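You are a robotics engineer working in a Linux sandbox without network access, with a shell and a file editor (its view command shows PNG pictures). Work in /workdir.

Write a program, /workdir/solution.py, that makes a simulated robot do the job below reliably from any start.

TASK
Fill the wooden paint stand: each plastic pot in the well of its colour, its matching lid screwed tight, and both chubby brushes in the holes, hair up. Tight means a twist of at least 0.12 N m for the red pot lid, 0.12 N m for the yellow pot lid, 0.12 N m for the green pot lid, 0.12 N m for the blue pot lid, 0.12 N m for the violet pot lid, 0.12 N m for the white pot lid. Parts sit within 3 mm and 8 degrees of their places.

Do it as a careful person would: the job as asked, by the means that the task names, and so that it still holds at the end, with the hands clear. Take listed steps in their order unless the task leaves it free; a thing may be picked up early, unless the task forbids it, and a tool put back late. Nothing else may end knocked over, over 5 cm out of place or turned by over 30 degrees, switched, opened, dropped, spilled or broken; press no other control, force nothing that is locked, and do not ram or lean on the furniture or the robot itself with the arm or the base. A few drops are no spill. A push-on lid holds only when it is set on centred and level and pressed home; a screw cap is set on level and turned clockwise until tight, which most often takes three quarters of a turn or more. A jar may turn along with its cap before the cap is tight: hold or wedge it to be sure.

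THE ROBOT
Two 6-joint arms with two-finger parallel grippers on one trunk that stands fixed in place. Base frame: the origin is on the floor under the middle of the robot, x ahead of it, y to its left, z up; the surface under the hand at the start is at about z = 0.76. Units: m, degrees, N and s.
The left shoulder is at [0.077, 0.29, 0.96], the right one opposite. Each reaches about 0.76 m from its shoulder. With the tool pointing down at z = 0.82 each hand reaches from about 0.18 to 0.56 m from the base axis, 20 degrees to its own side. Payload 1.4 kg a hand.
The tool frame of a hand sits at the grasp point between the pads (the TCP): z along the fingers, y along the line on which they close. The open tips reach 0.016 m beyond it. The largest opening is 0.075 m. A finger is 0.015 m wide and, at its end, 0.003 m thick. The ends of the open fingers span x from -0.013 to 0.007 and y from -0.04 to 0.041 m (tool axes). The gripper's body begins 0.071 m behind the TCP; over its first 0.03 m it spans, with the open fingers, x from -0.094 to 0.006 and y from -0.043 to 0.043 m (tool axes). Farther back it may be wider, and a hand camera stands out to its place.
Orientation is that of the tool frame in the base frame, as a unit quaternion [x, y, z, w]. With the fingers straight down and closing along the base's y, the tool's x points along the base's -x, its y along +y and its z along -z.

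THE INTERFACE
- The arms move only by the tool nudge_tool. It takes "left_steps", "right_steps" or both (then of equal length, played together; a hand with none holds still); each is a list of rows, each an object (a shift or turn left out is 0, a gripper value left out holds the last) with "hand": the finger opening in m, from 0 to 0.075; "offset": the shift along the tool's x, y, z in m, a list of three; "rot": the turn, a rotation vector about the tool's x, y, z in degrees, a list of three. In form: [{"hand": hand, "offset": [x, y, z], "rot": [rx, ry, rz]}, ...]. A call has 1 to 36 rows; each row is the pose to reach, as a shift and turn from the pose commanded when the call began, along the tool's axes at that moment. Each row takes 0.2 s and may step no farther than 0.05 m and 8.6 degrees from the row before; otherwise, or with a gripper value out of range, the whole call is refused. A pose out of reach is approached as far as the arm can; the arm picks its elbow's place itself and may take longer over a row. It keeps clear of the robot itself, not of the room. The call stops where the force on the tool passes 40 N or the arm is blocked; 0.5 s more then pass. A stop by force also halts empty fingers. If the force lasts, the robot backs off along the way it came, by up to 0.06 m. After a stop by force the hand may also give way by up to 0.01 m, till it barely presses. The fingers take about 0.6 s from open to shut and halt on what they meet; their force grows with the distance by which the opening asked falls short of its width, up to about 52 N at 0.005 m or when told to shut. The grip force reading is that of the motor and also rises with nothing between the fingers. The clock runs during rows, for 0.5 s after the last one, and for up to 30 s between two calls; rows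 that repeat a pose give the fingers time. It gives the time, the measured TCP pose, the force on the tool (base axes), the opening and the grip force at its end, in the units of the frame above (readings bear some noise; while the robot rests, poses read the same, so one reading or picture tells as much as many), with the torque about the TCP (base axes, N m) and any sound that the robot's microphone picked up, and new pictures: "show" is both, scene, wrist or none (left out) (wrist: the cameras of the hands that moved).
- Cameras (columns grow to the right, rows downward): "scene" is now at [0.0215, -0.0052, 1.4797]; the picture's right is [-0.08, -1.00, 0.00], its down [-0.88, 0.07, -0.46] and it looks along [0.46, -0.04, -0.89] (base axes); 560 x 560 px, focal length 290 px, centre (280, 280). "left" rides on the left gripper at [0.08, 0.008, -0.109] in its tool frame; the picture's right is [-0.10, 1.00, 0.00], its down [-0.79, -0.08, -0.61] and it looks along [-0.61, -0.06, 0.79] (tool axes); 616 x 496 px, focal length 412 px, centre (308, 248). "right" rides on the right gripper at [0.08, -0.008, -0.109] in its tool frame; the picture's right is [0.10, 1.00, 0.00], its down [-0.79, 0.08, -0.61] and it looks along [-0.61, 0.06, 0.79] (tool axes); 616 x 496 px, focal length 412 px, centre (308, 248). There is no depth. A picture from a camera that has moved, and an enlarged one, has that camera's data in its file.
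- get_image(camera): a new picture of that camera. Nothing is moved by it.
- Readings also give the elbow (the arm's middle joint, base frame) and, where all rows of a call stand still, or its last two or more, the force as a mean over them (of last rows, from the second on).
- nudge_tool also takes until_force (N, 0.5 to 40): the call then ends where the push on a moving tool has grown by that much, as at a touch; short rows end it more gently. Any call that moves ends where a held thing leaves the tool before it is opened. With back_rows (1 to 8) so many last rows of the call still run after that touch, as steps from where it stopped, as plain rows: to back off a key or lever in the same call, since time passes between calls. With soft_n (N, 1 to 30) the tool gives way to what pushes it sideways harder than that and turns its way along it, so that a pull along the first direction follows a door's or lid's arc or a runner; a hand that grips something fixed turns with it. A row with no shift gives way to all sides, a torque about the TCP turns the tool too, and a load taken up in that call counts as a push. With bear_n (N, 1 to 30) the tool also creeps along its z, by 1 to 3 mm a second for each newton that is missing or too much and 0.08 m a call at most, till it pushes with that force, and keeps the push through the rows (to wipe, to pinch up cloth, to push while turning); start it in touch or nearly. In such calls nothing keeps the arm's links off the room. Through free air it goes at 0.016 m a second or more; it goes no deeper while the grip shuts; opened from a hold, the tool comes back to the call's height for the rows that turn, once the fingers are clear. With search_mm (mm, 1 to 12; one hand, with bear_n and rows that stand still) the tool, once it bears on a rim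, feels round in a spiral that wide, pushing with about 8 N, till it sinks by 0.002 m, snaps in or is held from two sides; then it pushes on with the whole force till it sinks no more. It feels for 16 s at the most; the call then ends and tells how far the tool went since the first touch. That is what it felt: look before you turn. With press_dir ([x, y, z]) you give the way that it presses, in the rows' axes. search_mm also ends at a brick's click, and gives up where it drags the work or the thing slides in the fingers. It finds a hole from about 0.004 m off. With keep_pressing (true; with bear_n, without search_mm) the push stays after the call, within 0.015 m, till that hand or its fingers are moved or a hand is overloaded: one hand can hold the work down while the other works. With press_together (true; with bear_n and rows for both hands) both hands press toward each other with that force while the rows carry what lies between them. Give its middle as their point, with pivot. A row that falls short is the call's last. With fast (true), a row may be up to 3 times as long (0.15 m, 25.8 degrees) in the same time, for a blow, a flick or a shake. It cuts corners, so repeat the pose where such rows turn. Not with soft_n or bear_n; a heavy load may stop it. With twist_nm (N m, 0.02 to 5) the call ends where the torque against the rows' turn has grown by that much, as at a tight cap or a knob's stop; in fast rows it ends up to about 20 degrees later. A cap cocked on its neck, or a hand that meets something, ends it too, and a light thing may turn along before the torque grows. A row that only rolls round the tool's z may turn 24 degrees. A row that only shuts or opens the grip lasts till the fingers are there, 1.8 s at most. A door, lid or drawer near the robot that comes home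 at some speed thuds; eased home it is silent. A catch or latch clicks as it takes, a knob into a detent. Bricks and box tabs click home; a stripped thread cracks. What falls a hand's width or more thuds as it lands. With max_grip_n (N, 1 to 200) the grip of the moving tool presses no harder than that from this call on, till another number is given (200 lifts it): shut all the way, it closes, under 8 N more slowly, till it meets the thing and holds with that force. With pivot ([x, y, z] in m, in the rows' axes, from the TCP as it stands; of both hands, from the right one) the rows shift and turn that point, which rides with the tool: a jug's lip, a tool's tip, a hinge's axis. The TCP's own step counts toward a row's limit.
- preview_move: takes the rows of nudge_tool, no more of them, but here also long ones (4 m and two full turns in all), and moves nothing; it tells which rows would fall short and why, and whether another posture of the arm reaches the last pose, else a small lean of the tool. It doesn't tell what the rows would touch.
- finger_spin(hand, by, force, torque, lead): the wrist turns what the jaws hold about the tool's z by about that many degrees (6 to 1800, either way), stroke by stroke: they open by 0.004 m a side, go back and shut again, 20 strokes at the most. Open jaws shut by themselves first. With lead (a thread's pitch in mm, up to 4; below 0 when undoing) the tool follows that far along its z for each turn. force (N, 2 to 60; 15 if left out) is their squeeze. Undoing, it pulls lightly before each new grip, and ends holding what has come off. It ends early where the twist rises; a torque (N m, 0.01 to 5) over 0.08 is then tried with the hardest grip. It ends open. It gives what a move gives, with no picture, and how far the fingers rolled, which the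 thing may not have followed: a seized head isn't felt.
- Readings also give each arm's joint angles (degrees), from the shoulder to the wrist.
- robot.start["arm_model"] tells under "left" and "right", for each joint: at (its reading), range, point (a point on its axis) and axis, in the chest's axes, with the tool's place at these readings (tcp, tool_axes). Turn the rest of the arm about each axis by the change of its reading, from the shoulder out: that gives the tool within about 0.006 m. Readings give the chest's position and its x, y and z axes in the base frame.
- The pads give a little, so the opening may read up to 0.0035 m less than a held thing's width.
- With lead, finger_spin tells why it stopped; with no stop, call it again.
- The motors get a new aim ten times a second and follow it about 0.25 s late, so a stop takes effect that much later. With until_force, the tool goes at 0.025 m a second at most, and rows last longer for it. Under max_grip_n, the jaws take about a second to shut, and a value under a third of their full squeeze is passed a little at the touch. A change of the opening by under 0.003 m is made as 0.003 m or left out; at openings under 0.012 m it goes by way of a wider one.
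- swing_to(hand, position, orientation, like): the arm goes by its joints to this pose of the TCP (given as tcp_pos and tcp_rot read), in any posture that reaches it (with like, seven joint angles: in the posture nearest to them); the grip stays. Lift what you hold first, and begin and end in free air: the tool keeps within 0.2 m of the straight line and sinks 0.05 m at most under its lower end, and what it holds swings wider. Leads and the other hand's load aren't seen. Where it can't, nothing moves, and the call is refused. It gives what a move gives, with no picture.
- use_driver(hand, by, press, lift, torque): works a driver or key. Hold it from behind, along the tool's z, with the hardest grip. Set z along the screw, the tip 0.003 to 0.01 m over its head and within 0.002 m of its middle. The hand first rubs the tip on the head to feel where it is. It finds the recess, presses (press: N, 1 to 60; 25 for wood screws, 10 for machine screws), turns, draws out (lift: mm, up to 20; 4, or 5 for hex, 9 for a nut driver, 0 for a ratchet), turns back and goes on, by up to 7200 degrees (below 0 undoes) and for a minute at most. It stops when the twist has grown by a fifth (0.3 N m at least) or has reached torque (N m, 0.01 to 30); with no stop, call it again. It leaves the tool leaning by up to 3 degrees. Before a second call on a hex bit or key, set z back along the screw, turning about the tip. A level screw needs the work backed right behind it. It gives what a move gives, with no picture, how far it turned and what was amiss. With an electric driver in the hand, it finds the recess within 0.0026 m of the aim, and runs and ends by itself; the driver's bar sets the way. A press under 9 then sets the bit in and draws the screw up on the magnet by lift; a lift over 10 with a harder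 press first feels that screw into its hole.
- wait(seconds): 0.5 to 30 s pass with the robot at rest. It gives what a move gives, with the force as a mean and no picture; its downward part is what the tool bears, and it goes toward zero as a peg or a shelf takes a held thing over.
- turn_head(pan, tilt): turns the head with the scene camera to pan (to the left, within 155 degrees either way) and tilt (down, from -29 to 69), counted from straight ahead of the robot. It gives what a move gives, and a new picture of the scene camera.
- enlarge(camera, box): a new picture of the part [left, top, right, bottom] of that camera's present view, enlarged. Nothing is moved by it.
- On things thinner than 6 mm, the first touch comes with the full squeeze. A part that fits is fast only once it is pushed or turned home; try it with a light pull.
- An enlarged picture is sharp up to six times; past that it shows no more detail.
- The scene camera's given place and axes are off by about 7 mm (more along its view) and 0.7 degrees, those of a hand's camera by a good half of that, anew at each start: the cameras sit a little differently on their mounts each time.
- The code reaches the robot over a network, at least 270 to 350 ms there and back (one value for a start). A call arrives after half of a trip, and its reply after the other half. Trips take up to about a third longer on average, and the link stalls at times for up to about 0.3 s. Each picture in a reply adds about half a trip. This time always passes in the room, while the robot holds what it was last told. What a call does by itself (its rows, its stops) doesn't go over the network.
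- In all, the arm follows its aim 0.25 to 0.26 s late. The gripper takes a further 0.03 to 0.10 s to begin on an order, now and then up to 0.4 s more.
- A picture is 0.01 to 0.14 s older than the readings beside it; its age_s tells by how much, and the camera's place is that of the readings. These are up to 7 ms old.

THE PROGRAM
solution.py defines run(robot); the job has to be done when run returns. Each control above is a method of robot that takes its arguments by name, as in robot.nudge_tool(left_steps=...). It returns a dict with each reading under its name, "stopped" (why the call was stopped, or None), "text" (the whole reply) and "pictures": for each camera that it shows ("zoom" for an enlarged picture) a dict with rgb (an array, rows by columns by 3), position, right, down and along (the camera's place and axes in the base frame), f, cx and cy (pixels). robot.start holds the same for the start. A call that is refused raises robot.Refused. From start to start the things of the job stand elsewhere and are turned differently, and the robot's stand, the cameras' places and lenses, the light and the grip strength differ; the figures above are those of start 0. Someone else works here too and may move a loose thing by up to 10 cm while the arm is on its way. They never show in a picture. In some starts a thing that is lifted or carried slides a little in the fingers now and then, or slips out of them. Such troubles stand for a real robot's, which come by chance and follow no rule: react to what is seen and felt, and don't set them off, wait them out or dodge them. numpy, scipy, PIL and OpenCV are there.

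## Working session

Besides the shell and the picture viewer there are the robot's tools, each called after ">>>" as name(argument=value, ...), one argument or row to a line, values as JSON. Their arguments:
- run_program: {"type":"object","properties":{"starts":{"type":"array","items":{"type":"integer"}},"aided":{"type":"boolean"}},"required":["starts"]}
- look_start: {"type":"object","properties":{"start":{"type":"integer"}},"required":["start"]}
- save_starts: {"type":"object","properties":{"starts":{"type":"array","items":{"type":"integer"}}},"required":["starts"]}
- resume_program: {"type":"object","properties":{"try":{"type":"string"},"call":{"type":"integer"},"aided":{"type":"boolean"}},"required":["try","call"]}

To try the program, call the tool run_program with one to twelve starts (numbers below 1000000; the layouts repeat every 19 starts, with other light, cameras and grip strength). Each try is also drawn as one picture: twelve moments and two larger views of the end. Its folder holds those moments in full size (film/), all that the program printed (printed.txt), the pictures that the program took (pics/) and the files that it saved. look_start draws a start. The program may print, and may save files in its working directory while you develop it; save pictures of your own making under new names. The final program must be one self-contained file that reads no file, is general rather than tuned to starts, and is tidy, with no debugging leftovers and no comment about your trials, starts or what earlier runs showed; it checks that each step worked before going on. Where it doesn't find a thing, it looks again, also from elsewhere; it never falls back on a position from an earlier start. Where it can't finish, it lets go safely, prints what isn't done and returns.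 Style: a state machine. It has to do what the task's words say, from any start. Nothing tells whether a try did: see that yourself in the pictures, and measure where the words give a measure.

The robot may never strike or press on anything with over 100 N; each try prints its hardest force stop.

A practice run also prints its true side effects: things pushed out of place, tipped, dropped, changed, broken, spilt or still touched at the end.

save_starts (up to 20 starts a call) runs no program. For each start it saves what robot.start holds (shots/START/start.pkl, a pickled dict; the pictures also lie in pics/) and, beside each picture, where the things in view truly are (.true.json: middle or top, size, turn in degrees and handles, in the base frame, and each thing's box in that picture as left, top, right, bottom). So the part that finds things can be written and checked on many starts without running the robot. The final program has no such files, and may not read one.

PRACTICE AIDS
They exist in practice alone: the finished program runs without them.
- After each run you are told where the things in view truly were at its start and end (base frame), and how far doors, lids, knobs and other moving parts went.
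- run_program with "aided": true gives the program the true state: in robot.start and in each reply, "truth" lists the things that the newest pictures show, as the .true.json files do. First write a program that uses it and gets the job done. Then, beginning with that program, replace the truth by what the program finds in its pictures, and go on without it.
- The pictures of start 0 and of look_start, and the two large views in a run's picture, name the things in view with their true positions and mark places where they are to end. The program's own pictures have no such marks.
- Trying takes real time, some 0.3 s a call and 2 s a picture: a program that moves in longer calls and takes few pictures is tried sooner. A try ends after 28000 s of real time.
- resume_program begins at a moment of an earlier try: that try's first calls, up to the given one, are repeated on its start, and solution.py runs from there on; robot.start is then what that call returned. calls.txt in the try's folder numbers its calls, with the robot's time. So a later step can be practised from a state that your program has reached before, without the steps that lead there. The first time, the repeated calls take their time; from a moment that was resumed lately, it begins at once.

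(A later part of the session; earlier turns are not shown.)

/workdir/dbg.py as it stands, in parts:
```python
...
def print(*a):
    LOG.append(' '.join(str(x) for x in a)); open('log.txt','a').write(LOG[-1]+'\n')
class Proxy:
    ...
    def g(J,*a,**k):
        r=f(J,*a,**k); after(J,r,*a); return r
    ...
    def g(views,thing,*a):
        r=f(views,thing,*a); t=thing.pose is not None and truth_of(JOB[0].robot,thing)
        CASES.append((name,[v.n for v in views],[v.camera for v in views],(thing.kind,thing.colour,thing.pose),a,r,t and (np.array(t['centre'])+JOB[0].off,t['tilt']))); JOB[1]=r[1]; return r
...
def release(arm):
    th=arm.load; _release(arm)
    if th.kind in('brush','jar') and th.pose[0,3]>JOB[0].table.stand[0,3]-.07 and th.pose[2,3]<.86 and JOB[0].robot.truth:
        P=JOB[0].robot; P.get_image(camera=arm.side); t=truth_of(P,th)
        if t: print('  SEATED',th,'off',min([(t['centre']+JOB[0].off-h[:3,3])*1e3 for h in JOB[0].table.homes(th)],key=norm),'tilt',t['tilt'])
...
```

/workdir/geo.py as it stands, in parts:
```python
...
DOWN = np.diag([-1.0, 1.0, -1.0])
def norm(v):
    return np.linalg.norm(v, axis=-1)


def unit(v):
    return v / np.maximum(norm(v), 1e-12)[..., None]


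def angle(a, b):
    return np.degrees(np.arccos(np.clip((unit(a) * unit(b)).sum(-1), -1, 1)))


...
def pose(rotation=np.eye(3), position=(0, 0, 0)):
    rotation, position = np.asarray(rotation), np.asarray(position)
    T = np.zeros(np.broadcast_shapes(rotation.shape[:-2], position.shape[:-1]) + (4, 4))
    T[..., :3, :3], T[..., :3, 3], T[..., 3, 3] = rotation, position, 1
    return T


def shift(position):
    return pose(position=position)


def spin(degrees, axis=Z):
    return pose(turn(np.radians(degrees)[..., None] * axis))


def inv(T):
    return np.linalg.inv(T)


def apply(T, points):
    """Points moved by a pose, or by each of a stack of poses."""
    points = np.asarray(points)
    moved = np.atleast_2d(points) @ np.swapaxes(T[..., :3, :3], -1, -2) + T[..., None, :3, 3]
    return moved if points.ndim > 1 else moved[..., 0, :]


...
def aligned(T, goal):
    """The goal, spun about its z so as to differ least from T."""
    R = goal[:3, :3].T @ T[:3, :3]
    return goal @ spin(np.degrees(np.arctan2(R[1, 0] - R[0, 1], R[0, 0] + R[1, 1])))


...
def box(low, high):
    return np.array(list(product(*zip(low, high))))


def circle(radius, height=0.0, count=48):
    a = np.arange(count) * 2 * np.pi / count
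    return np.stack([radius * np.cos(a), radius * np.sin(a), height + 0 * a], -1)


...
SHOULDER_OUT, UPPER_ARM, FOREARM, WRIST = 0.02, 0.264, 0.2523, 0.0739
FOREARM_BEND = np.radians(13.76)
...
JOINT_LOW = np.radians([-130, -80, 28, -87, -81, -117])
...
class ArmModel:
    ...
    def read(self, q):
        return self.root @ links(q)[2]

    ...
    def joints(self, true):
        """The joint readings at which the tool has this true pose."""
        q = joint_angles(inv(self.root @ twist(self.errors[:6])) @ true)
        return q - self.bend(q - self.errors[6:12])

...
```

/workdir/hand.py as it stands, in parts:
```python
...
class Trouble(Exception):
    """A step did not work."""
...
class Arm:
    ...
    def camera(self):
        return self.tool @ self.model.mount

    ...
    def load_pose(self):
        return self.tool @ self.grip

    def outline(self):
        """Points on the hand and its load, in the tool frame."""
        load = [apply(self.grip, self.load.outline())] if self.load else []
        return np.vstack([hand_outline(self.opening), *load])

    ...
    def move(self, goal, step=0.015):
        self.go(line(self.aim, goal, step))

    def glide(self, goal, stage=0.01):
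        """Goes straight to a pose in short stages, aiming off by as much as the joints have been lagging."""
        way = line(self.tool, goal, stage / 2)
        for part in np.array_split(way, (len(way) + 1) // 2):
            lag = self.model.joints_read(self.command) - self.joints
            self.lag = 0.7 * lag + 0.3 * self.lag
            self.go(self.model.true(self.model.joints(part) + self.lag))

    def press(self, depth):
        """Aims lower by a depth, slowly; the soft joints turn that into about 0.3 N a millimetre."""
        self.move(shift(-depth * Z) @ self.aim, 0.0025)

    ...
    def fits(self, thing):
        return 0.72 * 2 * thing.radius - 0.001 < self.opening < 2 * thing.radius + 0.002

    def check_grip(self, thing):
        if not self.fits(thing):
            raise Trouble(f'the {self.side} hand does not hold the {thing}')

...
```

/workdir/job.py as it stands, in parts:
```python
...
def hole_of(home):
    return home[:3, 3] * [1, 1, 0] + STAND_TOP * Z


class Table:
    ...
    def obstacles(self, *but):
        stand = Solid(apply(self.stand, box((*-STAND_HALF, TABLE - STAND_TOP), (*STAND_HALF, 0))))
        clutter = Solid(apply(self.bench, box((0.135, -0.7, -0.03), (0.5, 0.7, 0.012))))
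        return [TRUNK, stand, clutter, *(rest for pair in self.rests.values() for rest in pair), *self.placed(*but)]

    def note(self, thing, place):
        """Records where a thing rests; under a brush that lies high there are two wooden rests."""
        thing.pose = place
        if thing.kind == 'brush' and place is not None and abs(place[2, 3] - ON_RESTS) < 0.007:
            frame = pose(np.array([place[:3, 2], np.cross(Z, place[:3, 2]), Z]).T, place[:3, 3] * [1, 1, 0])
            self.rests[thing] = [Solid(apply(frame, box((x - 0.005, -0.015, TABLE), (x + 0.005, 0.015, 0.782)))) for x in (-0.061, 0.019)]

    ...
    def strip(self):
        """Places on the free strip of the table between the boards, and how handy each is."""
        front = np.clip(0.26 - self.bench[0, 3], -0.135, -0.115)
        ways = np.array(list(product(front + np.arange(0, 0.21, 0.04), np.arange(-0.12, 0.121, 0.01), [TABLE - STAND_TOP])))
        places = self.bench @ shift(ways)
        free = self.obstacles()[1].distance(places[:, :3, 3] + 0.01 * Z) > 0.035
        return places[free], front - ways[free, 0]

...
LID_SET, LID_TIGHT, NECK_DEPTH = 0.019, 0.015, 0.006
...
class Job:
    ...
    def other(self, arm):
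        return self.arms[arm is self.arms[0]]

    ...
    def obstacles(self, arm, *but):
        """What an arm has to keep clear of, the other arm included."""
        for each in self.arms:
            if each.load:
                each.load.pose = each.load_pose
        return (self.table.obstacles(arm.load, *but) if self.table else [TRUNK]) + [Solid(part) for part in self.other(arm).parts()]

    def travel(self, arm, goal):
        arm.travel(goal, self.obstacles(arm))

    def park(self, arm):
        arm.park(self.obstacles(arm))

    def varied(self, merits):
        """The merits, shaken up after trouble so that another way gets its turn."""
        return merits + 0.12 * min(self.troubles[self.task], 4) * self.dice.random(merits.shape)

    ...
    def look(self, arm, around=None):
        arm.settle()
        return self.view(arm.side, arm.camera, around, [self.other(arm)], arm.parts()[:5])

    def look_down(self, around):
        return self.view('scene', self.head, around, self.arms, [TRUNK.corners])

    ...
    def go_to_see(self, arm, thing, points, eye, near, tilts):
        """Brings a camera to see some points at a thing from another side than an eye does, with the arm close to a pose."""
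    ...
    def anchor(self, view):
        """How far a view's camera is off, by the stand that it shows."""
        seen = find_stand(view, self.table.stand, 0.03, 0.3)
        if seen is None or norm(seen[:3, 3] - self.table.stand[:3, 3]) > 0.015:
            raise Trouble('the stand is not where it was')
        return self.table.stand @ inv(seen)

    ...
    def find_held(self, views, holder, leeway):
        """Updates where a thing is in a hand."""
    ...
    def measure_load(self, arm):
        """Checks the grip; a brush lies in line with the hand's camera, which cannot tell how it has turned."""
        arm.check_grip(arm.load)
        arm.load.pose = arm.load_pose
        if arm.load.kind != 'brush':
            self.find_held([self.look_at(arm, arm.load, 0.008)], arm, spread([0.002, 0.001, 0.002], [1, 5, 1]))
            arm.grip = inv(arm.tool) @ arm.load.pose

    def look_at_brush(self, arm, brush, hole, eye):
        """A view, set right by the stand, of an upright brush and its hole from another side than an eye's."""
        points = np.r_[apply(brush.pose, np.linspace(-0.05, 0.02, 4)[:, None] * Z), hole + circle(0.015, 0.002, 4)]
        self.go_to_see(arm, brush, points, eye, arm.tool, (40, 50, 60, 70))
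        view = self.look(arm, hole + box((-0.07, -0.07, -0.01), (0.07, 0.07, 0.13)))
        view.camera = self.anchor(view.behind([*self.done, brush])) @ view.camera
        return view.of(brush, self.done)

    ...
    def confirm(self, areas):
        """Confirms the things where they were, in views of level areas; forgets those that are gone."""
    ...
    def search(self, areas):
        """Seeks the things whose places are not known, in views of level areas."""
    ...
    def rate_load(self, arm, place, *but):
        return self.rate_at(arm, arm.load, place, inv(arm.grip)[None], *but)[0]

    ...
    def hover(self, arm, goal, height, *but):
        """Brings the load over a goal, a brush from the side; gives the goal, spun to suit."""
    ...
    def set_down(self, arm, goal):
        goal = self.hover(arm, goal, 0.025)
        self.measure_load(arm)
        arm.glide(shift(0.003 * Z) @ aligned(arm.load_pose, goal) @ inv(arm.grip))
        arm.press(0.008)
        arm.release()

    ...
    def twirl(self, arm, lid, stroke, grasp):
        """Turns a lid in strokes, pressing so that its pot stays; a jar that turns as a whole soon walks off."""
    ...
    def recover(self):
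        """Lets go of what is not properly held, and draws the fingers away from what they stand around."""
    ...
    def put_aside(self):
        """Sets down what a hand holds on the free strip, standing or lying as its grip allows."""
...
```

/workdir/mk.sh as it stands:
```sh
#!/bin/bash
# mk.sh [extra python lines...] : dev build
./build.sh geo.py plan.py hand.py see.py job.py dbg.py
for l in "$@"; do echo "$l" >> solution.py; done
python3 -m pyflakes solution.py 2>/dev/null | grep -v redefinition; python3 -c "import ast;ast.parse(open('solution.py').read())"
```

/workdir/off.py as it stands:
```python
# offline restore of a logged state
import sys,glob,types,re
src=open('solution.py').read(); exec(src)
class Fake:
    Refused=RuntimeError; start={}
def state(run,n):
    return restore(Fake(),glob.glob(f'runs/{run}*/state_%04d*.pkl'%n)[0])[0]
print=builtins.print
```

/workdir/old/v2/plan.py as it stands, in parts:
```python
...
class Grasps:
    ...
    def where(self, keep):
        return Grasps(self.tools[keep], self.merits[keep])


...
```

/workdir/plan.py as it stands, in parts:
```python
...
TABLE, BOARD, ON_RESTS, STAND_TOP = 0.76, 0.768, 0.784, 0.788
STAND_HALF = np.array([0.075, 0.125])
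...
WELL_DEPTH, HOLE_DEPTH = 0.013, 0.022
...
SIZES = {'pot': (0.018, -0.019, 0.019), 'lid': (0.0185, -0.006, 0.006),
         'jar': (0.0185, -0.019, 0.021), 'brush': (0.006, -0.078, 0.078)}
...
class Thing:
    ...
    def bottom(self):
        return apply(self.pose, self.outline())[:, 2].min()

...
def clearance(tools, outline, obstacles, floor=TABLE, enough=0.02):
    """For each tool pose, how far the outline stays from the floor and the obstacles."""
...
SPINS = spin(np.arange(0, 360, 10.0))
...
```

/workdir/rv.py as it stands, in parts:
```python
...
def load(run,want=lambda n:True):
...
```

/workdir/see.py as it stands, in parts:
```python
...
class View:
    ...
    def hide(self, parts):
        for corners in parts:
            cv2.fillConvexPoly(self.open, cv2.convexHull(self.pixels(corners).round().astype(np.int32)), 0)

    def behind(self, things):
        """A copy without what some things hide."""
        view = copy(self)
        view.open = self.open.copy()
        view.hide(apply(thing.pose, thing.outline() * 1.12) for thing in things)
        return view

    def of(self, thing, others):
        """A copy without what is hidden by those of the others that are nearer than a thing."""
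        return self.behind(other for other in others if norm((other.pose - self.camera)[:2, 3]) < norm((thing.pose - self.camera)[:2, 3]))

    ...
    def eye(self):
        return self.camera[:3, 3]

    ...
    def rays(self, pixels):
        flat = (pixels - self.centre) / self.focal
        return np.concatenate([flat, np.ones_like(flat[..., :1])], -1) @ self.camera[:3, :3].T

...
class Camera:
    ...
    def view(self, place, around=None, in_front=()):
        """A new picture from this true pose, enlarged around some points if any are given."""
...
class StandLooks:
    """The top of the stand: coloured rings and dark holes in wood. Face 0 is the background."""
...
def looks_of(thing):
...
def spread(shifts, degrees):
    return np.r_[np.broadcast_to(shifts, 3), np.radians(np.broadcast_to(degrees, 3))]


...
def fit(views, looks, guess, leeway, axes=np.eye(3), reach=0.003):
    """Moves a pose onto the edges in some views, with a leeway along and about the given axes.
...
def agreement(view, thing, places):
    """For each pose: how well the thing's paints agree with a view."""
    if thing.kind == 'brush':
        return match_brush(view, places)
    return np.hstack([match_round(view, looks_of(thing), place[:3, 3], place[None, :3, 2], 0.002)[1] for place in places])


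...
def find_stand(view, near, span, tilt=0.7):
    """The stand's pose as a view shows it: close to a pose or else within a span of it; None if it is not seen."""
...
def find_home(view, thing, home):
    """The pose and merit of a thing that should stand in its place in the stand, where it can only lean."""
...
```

```bash
cd /workdir && cp -r old/v4 old/v4b 2>/dev/null; mkdir -p old/v5 && cp geo.py plan.py hand.py see.py job.py dbg.py old/v5/ && cat > ed.py <<'EOF'
class Ed:
    def __init__(s,f): s.f=f; s.s=open(f).read()
    def __enter__(s): return s
    def __call__(s,a,b):
        assert s.s.count(a)==1,(s.f,s.s.count(a),a)
        s.s=s.s.replace(a,b)
    def between(s,a,b,new):
        i=s.s.index(a); j=s.s.index(b,i); s.s=s.s[:i]+new+s.s[j:]
    def __exit__(s,*e):
        if e[0] is None: open(s.f,'w').write(s.s)
EOF
python3 - <<'EOF'
from ed import Ed
with Ed('geo.py') as e:
    e('''seen from the arm's root; the elbow is up."""''','''seen from the arm's root; the elbow is up, and stretches no farther than it may."""''')
    e('''(2 * UPPER_ARM * FOREARM), -1, 1))
''','''(2 * UPPER_ARM * FOREARM), -1, 1))
    bend = np.maximum(bend, JOINT_LOW[2] - FOREARM_BEND)
''')
with Ed('plan.py') as e:
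    e('floor=TABLE, lift=0.03):','floor):')
    e('shift(lift * Z) @ tools','shift(HOVER * Z) @ tools')
    e('APPROACH = 0.06\n','APPROACH, HOVER = 0.06, 0.045\n')
with Ed('hand.py') as e:
    e('''        outline, start = self.outline(), self.aim
''','''        outline, start = self.outline(), self.aim

        def gaps(poses):
            return np.minimum(*(clearance(shift(-sag * Z) @ poses, outline, obstacles) for sag in (0, 0.008)))
''')
    e("ends = clearance(np.array([start, goal]), outline, obstacles)","ends = gaps(np.array([start, goal]))")
    e("tried.append((clearance(path, outline, obstacles).min(), path))","tried.append((gaps(path).min(), path))")
    e("gap < min(0, ends[0]) - 0.004 and","gap < min(0, ends[0], max(ends[1], -0.002)) - 0.004 and")
    e("hand does not hold the {thing}')","hand, {1000 * self.opening:.0f} mm open, does not hold the {thing}')")
with Ed('see.py') as e:
    e('''        gaps = norm((eye - rays * eye[2] / rays[..., 2:])[..., None, :] - self.MIDDLES) - self.RADII
        return np.where(gaps.min(-1) < 0, self.FACES[gaps.argmin(-1)], 1)
''','''        met = eye - rays * eye[2] / rays[..., 2:]
        gaps = norm(met[..., None, :] - self.MIDDLES) - self.RADII
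        return np.where(gaps.min(-1) < 0, self.FACES[gaps.argmin(-1)], (np.abs(met[..., :2]) < STAND_HALF).all(-1))
''')
    e('''        return np.vstack(rims), np.tile(np.cross(Z, circle(1)), (len(rims), 1))
''','''        corners = np.array([[1, 1, 0], [-1, 1, 0], [-1, -1, 0], [1, -1, 0]]) * np.r_[STAND_HALF, 0]
        sides = np.roll(corners, 1, 0) - corners
        edges = corners + np.linspace(0.04, 0.96, 24)[:, None, None] * sides
        return np.vstack([*rims, *edges]), np.vstack([np.cross(Z, circle(1))] * len(rims) + [unit(sides)] * len(edges))
''')
    e('''def find_home(view, thing, home):''','''def find_home(views, thing, home):''')
    e('''        view.hide([apply(foot, np.r_[circle(0.008, -0.012), circle(0.008, HOLE_DEPTH - 0.01)])])
''','''        for view in views:
            view.hide([apply(foot, np.r_[circle(0.008, -0.012), circle(0.008, HOLE_DEPTH - 0.01)])])
''')
    e.between("    place = places[agreement(view, thing, places).argmax()]","XXXX" if 0 else "(support + agreement(view, thing, place[None])[0]) / 2",'''    place = places[sum(agreement(view, thing, places) for view in views).argmax()]
    place, support, _ = fit(views, looks_of(thing), place, spread([0.003, 0.003, 0.001], 3), reach=0.002)
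    return place, ''')
    e("(support + agreement(view, thing, place[None])[0]) / 2","(support + np.mean([agreement(view, thing, place[None]) for view in views])) / 2")
EOF
./mk.sh; cat dv.py | head -20; cat > t28.py <<'EOF'
# anchoring with the stand's outline on logged hand views
from rv import *
import re
for run in sys.argv[1:]:
    log=open(glob.glob(f'runs/{run}*')[0]+'/log.txt').read()
    first=int(re.search(r'#(\d+) plant_brush',log).group(1))
    ns=[int(n) for n in re.findall(r'#(\d+) anchor',log)]+[int(n) for n in re.findall(r'stand is not where it was\n#(\d+)',log)]
    V=load(run,lambda n:n in ns)
    files=sorted(glob.glob(f'runs/{run}*/state_*.pkl'))
    for n in sorted(V):
        D=pickle.load(open([f for f in files if int(f.split('state_')[1][:4])<n][-1],'rb')); st=D['table']['stand']
        th=[Thing(*t) for t in D['table']['things']]; done=[th[i] for i in D['done']]
        v=V[n]; extra=[Thing(f[0][0],f[0][1],f[1]) for f in v.fits[-1:] if f[0]!='stand']+[t for t in th if t.kind=='brush' and t.pose is not None and t.pose[2,2]>.9 and t.pose[2,3]<.85]
        v=v.behind(done+extra); place=st
        for reach in (.004,.002): place,s,c=fit([v],StandLooks(),place,spread(.01,[.3,.3,.6]),reach=reach)
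        old=re.search(r'#%d anchor (.*)'%n,log)
        print(run,n,'B' if n>first else 'J','%.2f %3.0f'%(s,c),((st-place)[:3,3]*1e3).round(1),old and old.group(1))
EOF
python3 t28.py 036_start18 036_start2 036_start7
```

```text
from see import *
import pickle,glob,time,sys
np.set_printoptions(precision=2,suppress=True,linewidth=170)
def crop(v,centre,half,size=240,draw=()):
    c=v.pixels(np.array(centre)); h=half*v.focal/apply(inv(v.camera),np.array(centre))[2]; k=size/(2*h)
    M=np.array([[k,0,size/2-k*c[0]],[0,k,size/2-k*c[1]]])
    im=cv2.warpAffine((v.rgb[...,::-1]*255).astype(np.uint8),M,(size,size),flags=cv2.INTER_CUBIC)
    for looks,P,col in draw:
        pts=v.pixels(apply(P,looks.contour(apply(inv(P),v.eye))[0]))@M[:,:2].T+M[:,2]
        for p in pts.round().astype(int):
            if 0<=p[0]<size and 0<=p[1]<size: im[p[1],p[0]]=col
    return im
def label(im,*t):
    for i,s in enumerate(t): cv2.putText(im,s,(2,11+12*i),0,.38,(0,0,0),2); cv2.putText(im,s,(2,11+12*i),0,.38,(0,255,255),1)
    return im
def sheet(ims,cols,name='v/a.png'):
    ims=list(ims)
    while len(ims)%cols: ims.append(ims[0]*0)
    cv2.imwrite(name,np.vstack([np.hstack(ims[i:i+cols]) for i in range(0,len(ims),cols)]))
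036_start18 230 J 0.92 293 [-0.3 -1.3 -0.7] [-0.3 -1.3 -0.7] [-0.1 -0.   0. ]
036_start18 425 J 0.99 193 [-1.1  1.7 -0.6] [-1.1  1.7 -0.7] [ 0.1 -0.   0.1]
036_start18 635 J 0.89 150 [-0.9  1.1 -0.7] [-0.9  1.1 -0.8] [-0.   0.1  0. ]
036_start18 830 J 0.81 104 [-1.2 -1.3 -1. ] [-1.2 -1.4 -0.8] [ 0.   0.1 -0.2]
036_start18 1015 J 0.91 182 [ 0.1 -0.8 -0.1] [ 0.  -0.8 -0.2] [-0.3 -0.1  0. ]
036_start18 1195 J 0.64 101 [-0.7  1.4  0.5] [-0.6  1.4  0.2] [ 0.  -0.   0.2]
036_start18 1258 B 1.00  48 [-1.3  0.   0.6] [-2.3 -1.4  1.6] [ 0. -0. -0.]
036_start18 1262 B 0.95 153 [ 0.4 -2.   0.3] [ 0.4 -1.8  0.2] [ 0.1  0.1 -0.2]
036_start18 1274 B 0.91  78 [-1.1 -0.9  0.9] None
036_start18 1288 B 0.98  71 [-0.6 -0.   0.7] [-0.8 -0.6  1.1] [ 0.2  0.  -0. ]
036_start18 1291 B 0.97  60 [-1.1  0.2  0.3] [-1.4 -0.1  0.4] [ 0.1 -0.   0.1]
036_start18 1311 B 1.00  48 [-0.5 -0.9  0.5] [-0.8 -1.5  0.9] [ 0.1  0.  -0.1]
036_start18 1314 B 0.91  69 [-0.6 -1.8  0.1] [-0.6 -1.7 -0.1] [ 0.2 -0.1  0. ]
036_start18 1330 B 0.97 165 [-0.1 -1.9  0.1] [-0.1 -1.7  0. ] [0.1 0.1 0. ]
036_start18 1334 B 1.00  59 [-1.8  0.6  1.8] [-2.4  0.3  2.3] [-0.   0.   0.2]
036_start18 1349 B 1.00  26 [-0.8 -0.5  0.5] None
036_start18 1378 B 0.96  70 [0.8 1.3 1. ] [0.9 1.4 1. ] [-0.2  0.2 -0.2]
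036_start18 1382 B 1.00  61 [-0.7 -1.3 -0.8] [-1.  -1.6 -0.6] [-0.1 -0.1 -0.1]
036_start18 1396 B 0.96  63 [-0.9  0.1 -0.1] None
036_start18 1424 B 1.00  75 [-1.3 -0.   0.5] [-1.4 -0.2  0.2] [0.1 0.1 0.2]
036_start18 1427 B 1.00  69 [ 3.7 -0.3 -0.2] [ 0.1 -1.   2. ] [ 0.  -0.1 -0.1]
036_start18 1446 B 0.98  42 [-0.9 -0.3  0.7] [-0.9 -0.3  0.6] [0.2 0.1 0.2]
036_start18 1473 B 1.00  35 [0.8 0.8 0.1] [0.6 0.9 0. ] [-0.  -0.2  0.4]
036_start18 1476 B 1.00  28 [ 0.  -1.2 -0.7] [-0.1 -1.2 -0.8] [-0.3 -0.1  0.2]
036_start18 1491 B 0.97  77 [-1.3 -1.5 -0.1] None
036_start18 1520 B 1.00  36 [1.4 0.7 0.3] [1.4 0.8 0.2] [-0.   0.   0.2]
036_start18 1523 B 0.98  52 [-0.1 -1.  -1. ] [-0.1 -1.1 -1.1] [-0.1 -0.1  0.2]
036_start18 1537 B 0.91  64 [-1.4 -0.8  0.2] None
036_start18 1567 B 1.00  61 [ 0.3  0.2 -0.8] [ 0.4  0.1 -0.8] [-0.2 -0.1  0.4]
036_start18 1572 B 0.98  53 [ 2.1  1.9 -0.5] [ 2.   1.9 -0.6] [ 0.1 -0.   0.3]
036_start18 1587 B 0.96  70 [ 0.1 -1.7  0.7] None
036_start18 1616 B 1.00  59 [ 0.9  0.7 -0.6] [ 0.9  0.7 -0.6] [-0.   0.   0.4]
036_start18 1620 B 0.98  54 [ 2.1  1.8 -0.4] [ 2.   1.8 -0.4] [ 0.1 -0.1  0.4]
036_start18 1645 B 0.97  63 [-0.9  0.2  0.3] None
036_start18 1674 B 1.00  37 [1.4 0.9 0. ] [1.3 0.9 0. ] [-0.1 -0.   0.2]
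036_start18 1677 B 0.99  34 [ 0.  -0.8 -0.7] [-0.  -0.8 -0.7] [-0.1  0.   0.1]
036_start18 1694 B 0.98  82 [-0.4 -1.5  0.1] None
036_start2 227 J 0.93 229 [-3.1 -0.1 -0.3] [-3.1 -0.1 -0.2] [ 0.1  0.1 -0.1]
036_start2 455 J 0.90 223 [-1.   0.5  0.1] [-1.   0.5  0. ] [ 0.2  0.1 -0.2]
036_start2 646 J 0.76 176 [ 0.9 -0.5  0.4] [ 0.9 -0.5  0.3] [ 0.   0.1 -0.3]
036_start2 840 J 0.65 142 [ 0.6 -1.6  0.2] [ 0.6 -1.7  0.1] [-0.2 -0.2 -0.2]
036_start2 1042 J 0.86 191 [ 1.1 -1.   0.4] [ 1.1 -1.   0.4] [-0.1 -0.1 -0.1]
036_start2 1244 J 0.86 169 [ 0.6 -0.2  0.3] [ 0.6 -0.2  0.3] [-0.1  0.1 -0.1]
036_start2 1285 B 0.95  55 [ 0.3  2.7 -0.9] [ 0.3  2.7 -0.9] [-0.   0.   0.1]
036_start2 1289 B 0.99  91 [-1.1  2.3 -0.9] [-1.2  2.3 -0.9] [-0.  -0.1 -0. ]
036_start2 1302 B 0.95  79 [ 0.2  3.1 -1. ] None
036_start2 1318 B 0.10   2 [-3.2 -6.5  5.5] None
036_start2 1334 B 0.96  63 [ 0.4  2.9 -0.6] [ 0.5  2.9 -0.7] [-0.1  0.   0.1]
036_start2 1338 B 0.99  98 [-1.3  2.4 -0.8] [-1.4  2.4 -0.7] [-0.1 -0.   0.1]
036_start2 1355 B 0.95  36 [ 0.7  3.  -0.8] [ 0.8  3.  -1. ] [-0.  0. -0.]
036_start2 1359 B 1.00  87 [-0.9  2.5 -0.6] [-1.   2.5 -0.6] [-0.1  0.   0.1]
036_start2 1381 B 0.97  32 [ 0.3 -1.   0.3] None
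036_start2 1410 B 0.97 108 [ 0.7 -0.5 -0.3] [ 0.6 -1.  -0. ] [ 0.1 -0.   0.1]
036_start2 1413 B 0.99  69 [ 0.  -0.9 -0.2] [-0.2 -0.9 -0.3] [ 0.   0.1 -0.1]
036_start2 1441 B 0.94  72 [ 0.7 -0.3 -0.1] [ 0.5 -0.6 -0. ] [0.2 0.1 0.2]
036_start2 1470 B 1.00  34 [-0.8  2.6 -0.4] [-0.9  2.6 -0.4] [-0.  -0.1  0.5]
036_start2 1474 B 0.96  47 [-2.   4.  -1.1] [-2.1  4.  -1.1] [-0.1 -0.1  0.1]
036_start2 1488 B 0.98  83 [ 0.6 -1.7 -0.1] None
036_start2 1517 B 0.79  19 [-0.2 -1.  -0.1] None
036_start2 1531 B 1.00  68 [-0.7 -1.1 -0.2] [-3.4 -5.3  2.6] [ 0. -0. -0.]
036_start2 1534 B 1.00  73 [-1.2 -1.2  0.4] [-2.3 -1.7  1. ] [-0.1 -0.  -0.1]
036_start2 1551 B 1.00  24 [-0.5 -0.6 -0.5] None
036_start7 306 J 0.87 306 [ 0.6 -2.   0.6] [ 0.6 -2.   0.5] [-0.2 -0.  -0.1]
036_start7 554 J 0.92 280 [ 0.8 -0.8  0.9] [ 0.8 -0.8  0.9] [-0.1 -0.  -0.2]
036_start7 820 J 0.90 289 [0.3 0.7 0.5] [0.3 0.7 0.4] [ 0.   0.1 -0.1]
036_start7 1065 J 0.76 183 [ 2.  -1.5  0.5] [ 2.  -1.6  0.4] [-0.3  0.1 -0.1]
036_start7 1354 J 0.85 139 [1.1 0.  0.2] [1.1 0.  0. ] [-0.1  0.  -0.1]
036_start7 1644 J 0.88 193 [0.9 1.2 0.1] [ 0.9  1.2 -0. ] [0.  0.1 0. ]
036_start7 1690 B 0.95  52 [ 0.6  0.2 -0.3] None
036_start7 1706 B 1.00  38 [ 1.   1.3 -0.2] [ 0.9  1.4 -0.2] [-0.   0.   0.1]
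036_start7 1710 B 1.00  44 [ 0.5 -0.8 -1.7] [ 0.2 -0.8 -1.6] [-0.1 -0.  -0.1]
036_start7 1717 B 0.93  45 [ 2.  -2.  -2.4] None
036_start7 1733 B 0.97  61 [0.1 0.8 0.2] None
```

```bash
cd /workdir && python3 - <<'EOF'
from ed import Ed
with Ed('see.py') as e:
    e('def find_stand(view, near, span, tilt=0.7):','def find_stand(view, near, span, leeway):')
    e('place, spread(0.01, [tilt, tilt, 2 * tilt]), reach=reach)','place, leeway, reach=reach)')
    e('support > 0.6 and count > 40','support > 0.52 and count > 20')
with Ed('job.py') as e:
    e('self.table.stand, 0.03, 0.3)','self.table.stand, 0.03, spread(0.003, [0.3, 0.3, 0.6]))')
    e('range(-30, 31, 6)), 0.03)','range(-30, 31, 6)), 0.03, HEAD_LEEWAY)')
    e('table.stand, 0.12)','table.stand, 0.12, HEAD_LEEWAY)')
    e('0.05, 5)','0.05, spread(0.01, [5, 5, 10]))')
    e('PATIENCE = 9\n','PATIENCE = 9\nHEAD_LEEWAY = spread(0.01, [0.7, 0.7, 1.4])\n')
    e('''        self.table.note(thing, aligned(thing.pose, place))
''','''        if thing.kind != 'brush' and angle(place[:3, 2], Z) < 7:
            place = shift(place[:3, 3])
        self.table.note(thing, aligned(thing.pose, place))
''')
    e.between('    def look_at_brush(','    def confirm(','''    def views_of_brush(self, arm, brush, hole, eye):
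        """Two views, set right by the stand, of an upright brush and its hole: from another side than an eye's, and from a third."""
        points, views = np.r_[apply(brush.pose, np.linspace(-0.05, 0.02, 4)[:, None] * Z), hole + circle(0.025, 0.002, 4)], []
        for _ in range(2):
            self.go_to_see(arm, brush, points, eye, arm.tool, (35, 45, 55, 65))
            view = self.look(arm, hole + box((-0.07, -0.07, -0.01), (0.07, 0.07, 0.13)))
            view.camera = self.anchor(view.behind([*self.done, brush])) @ view.camera
            views.append(view.of(brush, self.done))
            eye = view.eye
        self.park(arm)
        return views

''')
    e('''        floor = max(TABLE, min(Thing(thing.kind, None, place).bottom(), BOARD))
''','''        on_strip = abs(apply(inv(self.table.bench), place[:3, 3])[1]) < STRIP_HALF + 0.005
        floor = TABLE if on_strip else np.clip(Thing(thing.kind, None, place).bottom(), TABLE, BOARD)
''')
    e('np.arange(-0.12, 0.121, 0.01)','np.linspace(-STRIP_HALF, STRIP_HALF, 25)')
    e("USUAL_MERIT = ","STRIP_HALF = 0.12\nUSUAL_MERIT = ")
    e('''            prospects = {arm: np.maximum(2 * final[arm] - 0.5, np.maximum(interim[arm], -2)) for arm in self.arms}
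''','''            leaves_top_free = grasps[:, 2, 2] * (thing.kind != 'brush') - 30 * grasps[:, 2, 3] * (thing.kind == 'pot')
            prospects = {arm: np.maximum(2 * final[arm] - 0.5, np.maximum(interim[arm], leaves_top_free - 3)) for arm in self.arms}
''')
    e.between('    def insert(','    def twirl(','''    def land(self, arm, goal):
        """Brings the load's foot to a pose; the joints stick and slip, so that may take several approaches."""
        foot = SIZES[arm.load.kind][1] * Z
        for count in range(4):
            if count:
                arm.move(shift(0.016 * Z) @ arm.aim, 0.005)
            arm.glide(goal @ inv(arm.grip), 0.005)
            if norm((apply(arm.load_pose, foot) - apply(goal, foot))[:2]) < 0.0009:
                break

    def insert(self, arm, goal, depth, tries):
        """Lowers the load to a goal of which the last depth lies in or over another part; tells if it went home.

        Where it meets the rim it is tried a little aside, first along the line of sight, which pictures tell worst.
        """
        goal, ahead = aligned(arm.load_pose, goal), 0.002 * unit(arm.camera[:3, 2] * [1, 1, 0])
        for beside in np.r_[[0 * Z], apply(spin(np.array([0.0, 180, 60, 240, 120, 300])), ahead)][:tries]:
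            self.land(arm, shift(beside + (depth + 0.004) * Z) @ goal)
            arm.press(min(depth, 0.008) + 0.012)
            if depth > 0.008 and arm.load_pose[2, 3] - goal[2, 3] < depth - 0.003:
                arm.press(depth - 0.006)
            arm.check_grip(arm.load)
            self.landed = beside
            if arm.load_pose[2, 3] - goal[2, 3] < min(depth / 2, 0.005):
                return True
            arm.move(shift((depth + 0.022) * Z) @ goal @ inv(arm.grip), 0.005)
        return False

''')
    e.between("        goal = self.hover(arm, shift(pot.pose[:3, 3] + LID_SET * Z), 0.045, pot)","            view = self.look(arm, apply(pot.pose",'''        goal = self.hover(arm, shift(pot.pose[:3, 3] + LID_SET * Z), pot, unveil=True)
        above = arm.aim
        for _ in range(3):
            self.measure_load(arm)
''')
    e("self.insert(arm, goal, NECK_DEPTH, attempt)","self.insert(arm, goal, NECK_DEPTH, 3)")
    e("            arm.move(shift(0.045 * Z) @ goal @ inv(arm.grip), 0.005)\n","            arm.move(above, 0.008)\n")
    e.between('    def hover(','    def set_down(','''    def hover(self, arm, goal, *but, height=HOVER, unveil=False):
        """Brings the load over a goal, a brush from the side; gives the goal, spun to suit.

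        To unveil the goal, the load keeps as far aside as it takes for the hand's camera to see past it.
        """
        tools = goal @ SPINS @ inv(arm.grip)
        merits = self.rate_load(arm, goal, *but) - 0.03 * norm(arm.model.joints(tools) - arm.joints)
        best = self.varied(merits + np.abs(tools[:, 1, 2]) * (arm.load.kind == 'brush')).argmax()
        down = (tools[best] @ arm.model.mount)[:3, 1]
        aside = unveil * max(0.034 - 0.06 * down[2], 0) * unit(down * [1, 1, 0])
        self.park(self.other(arm))
        self.travel(arm, shift(height * Z + aside) @ tools[best])
        return goal @ SPINS[best]

''')
    e("self.hover(arm, goal, 0.025)","self.hover(arm, goal, height=0.025)")
    e('''        home = self.hover(arm, home, 0.045)
        for attempt in range(4):
''','''        home = self.hover(arm, home)
        above = arm.aim
        for _ in range(2):
''')
    e("self.insert(arm, goal, WELL_DEPTH, attempt)","self.insert(arm, goal, WELL_DEPTH, 7)")
    e("            arm.move(shift(0.045 * Z) @ home @ inv(arm.grip), 0.005)\n","            arm.move(above, 0.008)\n")
    e("find_home(self.look_down(apply(jar.pose, jar.outline() * 1.3)).of(jar, self.done), jar","find_home([self.look_down(apply(jar.pose, jar.outline() * 1.3)).of(jar, self.done)], jar")
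    e.between("        home = self.hover(arm, home, HOLE_DEPTH + 0.04)","    def recover(",'''        home, foot = self.hover(arm, home, height=HOLE_DEPTH + 0.035), SIZES['brush'][1] * Z
        for _ in range(3):
            arm.glide(shift((HOLE_DEPTH + 0.018) * Z) @ aligned(arm.load_pose, home) @ inv(arm.grip))
            brush.pose = expected = arm.load_pose
            self.find_held(self.views_of_brush(self.other(arm), brush, hole_of(home), arm.camera[:3, 3]), arm, spread(0.003, 3))
            arm.grip = inv(arm.tool) @ brush.pose
            if norm(apply(brush.pose, foot) - apply(expected, foot)) < 0.008 and self.insert(arm, home, HOLE_DEPTH, 7):
                upright = shift((apply(arm.load_pose, foot) - apply(home, foot)) * [1, 1, 0]) @ aligned(arm.load_pose, home)
                arm.glide(upright @ inv(arm.grip))
                arm.release()
                brush.pose = home
                return self.inspect_brush
        raise Trouble(f'the {brush} does not go into its hole')

    def inspect_brush(self):
        """Sees from two sides that the brush stands upright in its hole."""
        brush, home = self.task, self.task.pose
        for arm in self.arms[::-1]:
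            self.park(self.other(arm))
            place, merit = find_home(self.views_of_brush(arm, brush, hole_of(home), self.head[:3, 3]), brush, home)
            print('  INSPECT', brush, '%.2f' % merit, (place - home)[:3, 3] * 1e3, 'tilt %.1f' % angle(place[:3, 2], Z))
            if merit > 0.45 and norm((place - home)[:2, 3]) < 0.0025:
                self.done.add(brush)
                return self.survey
        brush.pose = place if merit > 0.45 else None
        raise Trouble(f'the {brush} does not stand upright in its hole')

''')
    e.between("        places = [(place @ stance","        return self.survey\n\n    def run",'''        places = (strip[::3, None] @ np.array(stances)).reshape(-1, 4, 4)
        rooms = clearance(places, thing.outline(), self.table.obstacles(thing), 0, 0.04)
        merits = 10 * rooms + (handy[::3, None] - 0.02 * np.arange(len(stances))).ravel() - 0.1 * np.abs(places[:, 1, 3])
        for drop, i in product((0.001, 0.006, 0.012, 0.02), np.argsort(-merits)):
            goal = shift(drop * Z) @ places[i]
            if rooms[i] > 0.01 and np.isfinite(self.rate_load(arm, goal).max()):
                arm.glide(self.hover(arm, goal, height=0.025) @ inv(arm.grip))
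                arm.release()
                return self.survey
        raise Trouble(f'there is no place to put the {thing} down')
@@''')
    e("@@        return self.survey\n","")
with Ed('dbg.py') as e:
    e("'landed %d %.1f'%(J.landed[0],J.landed[1]*1e3)","'beside',J.landed[:2]*1e3")
EOF
./mk.sh; grep -n "def put_aside" -A24 job.py; grep -B8 -A3 "has turned" runs/036_start[67]/log.txt | cut -c17-190;  grep -B4 -A8 "red lid is not" runs/036_start6/log.txt | cut -c1-150; grep -A22 "#291 SAYS" runs/036_start2/log.txt | cut -c1-150
```

```text
695:    def put_aside(self):
696-        """Sets down what a hand holds on the free strip, standing or lying as its grip allows."""
697-        arm = next(arm for arm in self.arms if arm.load)
698-        thing = arm.load
699-        strip, handy = self.table.strip()
700-        lying = shift(thing.radius * Z) @ spin(np.array([90.0, 270, 0, 180])) @ spin(90.0, Y)
701-        stances = lying[:2] if thing.kind == 'brush' else [shift(-SIZES[thing.kind][1] * Z), *lying]
702-        places = (strip[::3, None] @ np.array(stances)).reshape(-1, 4, 4)
703-        rooms = clearance(places, thing.outline(), self.table.obstacles(thing), 0, 0.04)
704-        merits = 10 * rooms + (handy[::3, None] - 0.02 * np.arange(len(stances))).ravel() - 0.1 * np.abs(places[:, 1, 3])
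705-        for drop, i in product((0.001, 0.006, 0.012, 0.02), np.argsort(-merits)):
706-            goal = shift(drop * Z) @ places[i]
707-            if rooms[i] > 0.01 and np.isfinite(self.rate_load(arm, goal).max()):
708-                arm.glide(self.hover(arm, goal, height=0.025) @ inv(arm.grip))
709-                arm.release()
710-                return self.survey
711-        raise Trouble(f'there is no place to put the {thing} down')
712-
713-    def run(self, state):
714-        while state:
715-            try:
716-                state = state()
717-            except (Trouble, self.robot.Refused) as trouble:
718-                print('trouble:', trouble)
719-                self.troubles[self.task] += 1
log.txt-  #110 held right red lid 1 moved [ 0.1 -0.1  0. ] 0.7 deg m0.91 err [-0.1  0.1 -0.9] tilt 1/2
log.txt-  #112 rest red pot 1 [429.8 -35.6 780.4] m0.88 err [-0.3  0.8  1.4] tilt 0/0
log.txt-  #120 INSERT right red lid True [ 0.2  0.5 -1.8] tilt 0.3 grip [ 0.3 -0.  11. ] lean -0/0.1 w 35.6 landed 0 0.5
log.txt-#122 screw_lid red t=280 real=246
log.txt-  #168 held right red jar 1 moved [0.7 0.1 0.2] 0.5 deg m0.87 err [-0.   0.3 -1.2] tilt 1/1
log.txt-#168 tighten_lid red t=376 real=310
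log.txt-  #175 held right red jar 1 moved [-2.8  1.5 -3.9] 12.9 deg m0.57 err [-2.6 -3.3 -1.7] tilt 87/89
log.txt-  #175 take left red jar False
log.txt:trouble: the red jar has turned in the right hand
log.txt-#175 recover red t=398 real=328
log.txt-#175 survey red t=398 real=328
log.txt-  lost []

log.txt-  #382 held right green lid 1 moved [-0.2  0.   0.4] 0.5 deg m0.97 err [-2.5 -0.5 -0. ] tilt 0/0
log.txt-  #384 rest green pot 1 [287.9 -43.1 779.6] m0.92 err [-1.9 -0.3  0.6] tilt 1/0
log.txt-  #393 INSERT right green lid True [-0.7  0.2 -1. ] tilt 0.3 grip [-0.1  0.2 11.3] lean -15/-0.8 w 35.6 landed 0 0.6
log.txt-#395 screw_lid green t=725 real=556
log.txt-  #432 held right green jar 1 moved [ 1.   0.2 -1.4] 0.6 deg m0.93 err [-3.7 -0.9  0.8] tilt 2/1
log.txt-#432 tighten_lid green t=801 real=600
log.txt-  #439 held right green jar 1 moved [2.4 3.5 2.5] 12.1 deg m0.60 err [-2.9  2.9  1.6] tilt 95/90
log.txt-  #439 take left green jar False
log.txt:trouble: the green jar has turned in the right hand
log.txt-#439 recover green t=822 real=615
log.txt-#439 survey green t=822 real=615
log.txt-  lost []
  #70 held left red pot 1 moved [-0. -0.  0.] 0.1 deg m0.94 err [-0.   0.1 -0.9] tilt 0/1
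  #76 down left [430.1 -36.6 779. ]
#76 set_lid red t=190 real=184
  #83 rest red lid 1 [ 448.2 -320.4  775.9] m0.94 err [-0.8  1.1  1.9] tilt 1/0
trouble: the red lid is not where it was
#86 recover red t=214 real=200
#86 survey red t=214 real=200
  lost []
#90 stage_pot red t=220 real=209
#90 set_lid red t=220 real=209
  #94 rest red lid 1 [ 496.8 -374.7  773.9] m0.95 err [ 0.7 -1.2 -0.1] tilt 1/0
  #97 rest red lid 2 [ 496.3 -376.   773.1] m0.94 err [ 0.2 -2.6 -0.9] tilt 1/0
  #104 take right red lid grip [ 0.4 -0.  11.6] lean 0/0.0 w 35.6
  #291 SAYS nudge_tool stopped in row 6 (right hand): the held thing left the tool; the commanded pose is now the measured one
trouble: the right arm stopped in row 6 (right hand): the held thing left the tool; the commanded pose is now the measured one
#291 recover green t=616 real=460
#293 survey green t=620 real=461
  lost []
#298 stage_pot green t=631 real=471
#298 set_lid green t=631 real=471
  #303 rest green lid 1 [ 407.7 -237.5  773.7] m0.96 err [ 0.8 -1.  -0.3] tilt 2/0
  #306 rest green lid 2 [ 407.8 -238.2  772.6] m0.94 err [ 0.9 -1.7 -1.4] tilt 1/0
  #313 take right green lid grip [ 0.5  0.  12.1] lean -0/-0.0 w 35.5
  #316 held right green lid 1 moved [-0.3 -0.2 -0.4] 0.3 deg m0.97 err [ 0.4 -1.7 -1.5] tilt 2/1
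  #319 held right green lid 1 moved [ 0.1 -0.  -0. ] 0.4 deg m0.91 err [-0.3 -0.3 -1.2] tilt 1/1
  #321 rest green pot 1 [286.5 -35.7 779.9] m0.85 err [ 0.6 -0.2  0.9] tilt 0/0
  #329 INSERT right green lid True [ 0.6  0.6 -2. ] tilt 0.1 grip [ 0.3 -0.2 11.7] lean -0/-0.1 w 35.5 landed 0 0.7
#331 screw_lid green t=692 real=508
  #376 held right green jar 1 moved [-0.3 -0.  -0.1] 0.6 deg m0.86 err [ 0.6 -1.1 -1.6] tilt 1/1
#376 tighten_lid green t=790 real=562
  #383 held right green jar 1 moved [ 1.8 -1.7 -7.3] 10.2 deg m0.62 err [ 3.3 -5.5 -0.2] tilt 87/89
  #386 held right green jar 2 moved [-0.2 -0.7 -5.1] 0.3 deg m0.65 err [ 1.  -3.3  0.4] tilt 90/89
  #397 take left green jar grip [ 0.8  0.  15.6] lean -180/-0.0 w 34.6
  #397 met at [-58.5  -1.2 934.6] axis [-0. -1.  0.]
  twists 46.5 0 2 0 3 0 2 3 6 11 8 13 10 21 16 15 40 46
  #420 held right green jar 1 moved [-0.1  0.1  0.1] 0.5 deg m0.77 err [1.  2.5 0.3] tilt 90/89
```

```bash
cd /workdir && python3 - <<'EOF'
from ed import Ed
with Ed('job.py') as e:
    e("for margin in (0.025, 0.012):","for margin, turned in ((0.025, 25), (0.012, 12)):")
    e(".T).max() > 12:",".T).max() > turned:")
EOF
./mk.sh "STOP=lambda J,n:sum(J.troubles.values())>9"; cat > t27.py <<'EOF'
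exec(open('off.py').read())
import time
for run,n in (('036_start7',1740),('036_start11',1102),('036_start5',1476),('036_start0',1902)):
    J=state(run,n); arm=next(a for a in J.arms if a.load)
    def hover(arm,goal,*b,**k): raise KeyError(goal)
    J.hover=hover; t=time.time()
    try: J.put_aside()
    except KeyError as g: print(run,arm.load,g.args[0][:3,3]*1e3,g.args[0][:3,2],time.time()-t)
    except Trouble as t: print(t)
EOF
python3 t27.py
```

```text
036_start7 chubby brush [288.5   6.6 772. ] [-0.  1.  0.] 0.2670619487762451
036_start11 white lid [254.9  51.1 790.5] [-0. -1.  0.] 1.3895225524902344
036_start5 chubby brush [236.9  -3.7 772. ] [ 0. -1.  0.] 0.2874274253845215
036_start0 chubby brush [282.  -12.9 772. ] [-0. -1.  0.] 0.3504185676574707
```

```bash
cd /workdir && python3 - <<'EOF'
from ed import Ed
with Ed('job.py') as e:
    e("np.array([90.0, 270, 0, 180])","np.array([0.0, 180, 90, 270])")
    e("stances = lying[:2] if thing.kind == 'brush' else [shift(-SIZES[thing.kind][1] * Z), *lying]","""standing = shift(-SIZES[thing.kind][1] * Z)
        stances = {'brush': lying[2:], 'lid': [standing, standing @ pose(DOWN)]}.get(thing.kind, [standing, *lying])""")
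    e("(0.001, 0.006, 0.012, 0.02)","(0.001, 0.006, 0.012, 0.02, 0.03)")
EOF
./mk.sh "STOP=lambda J,n:sum(J.troubles.values())>9"; python3 t27.py
```

```text
036_start7 chubby brush [288.5   6.6 772. ] [-0.  1.  0.] 0.2759366035461426
036_start11 white lid [254.8  21.1 796. ] [0. 0. 1.] 0.8511114120483398
036_start5 chubby brush [236.9  -3.7 772. ] [ 0. -1.  0.] 0.2716524600982666
036_start0 chubby brush [282.  -12.9 772. ] [-0. -1.  0.] 0.37535667419433594
```

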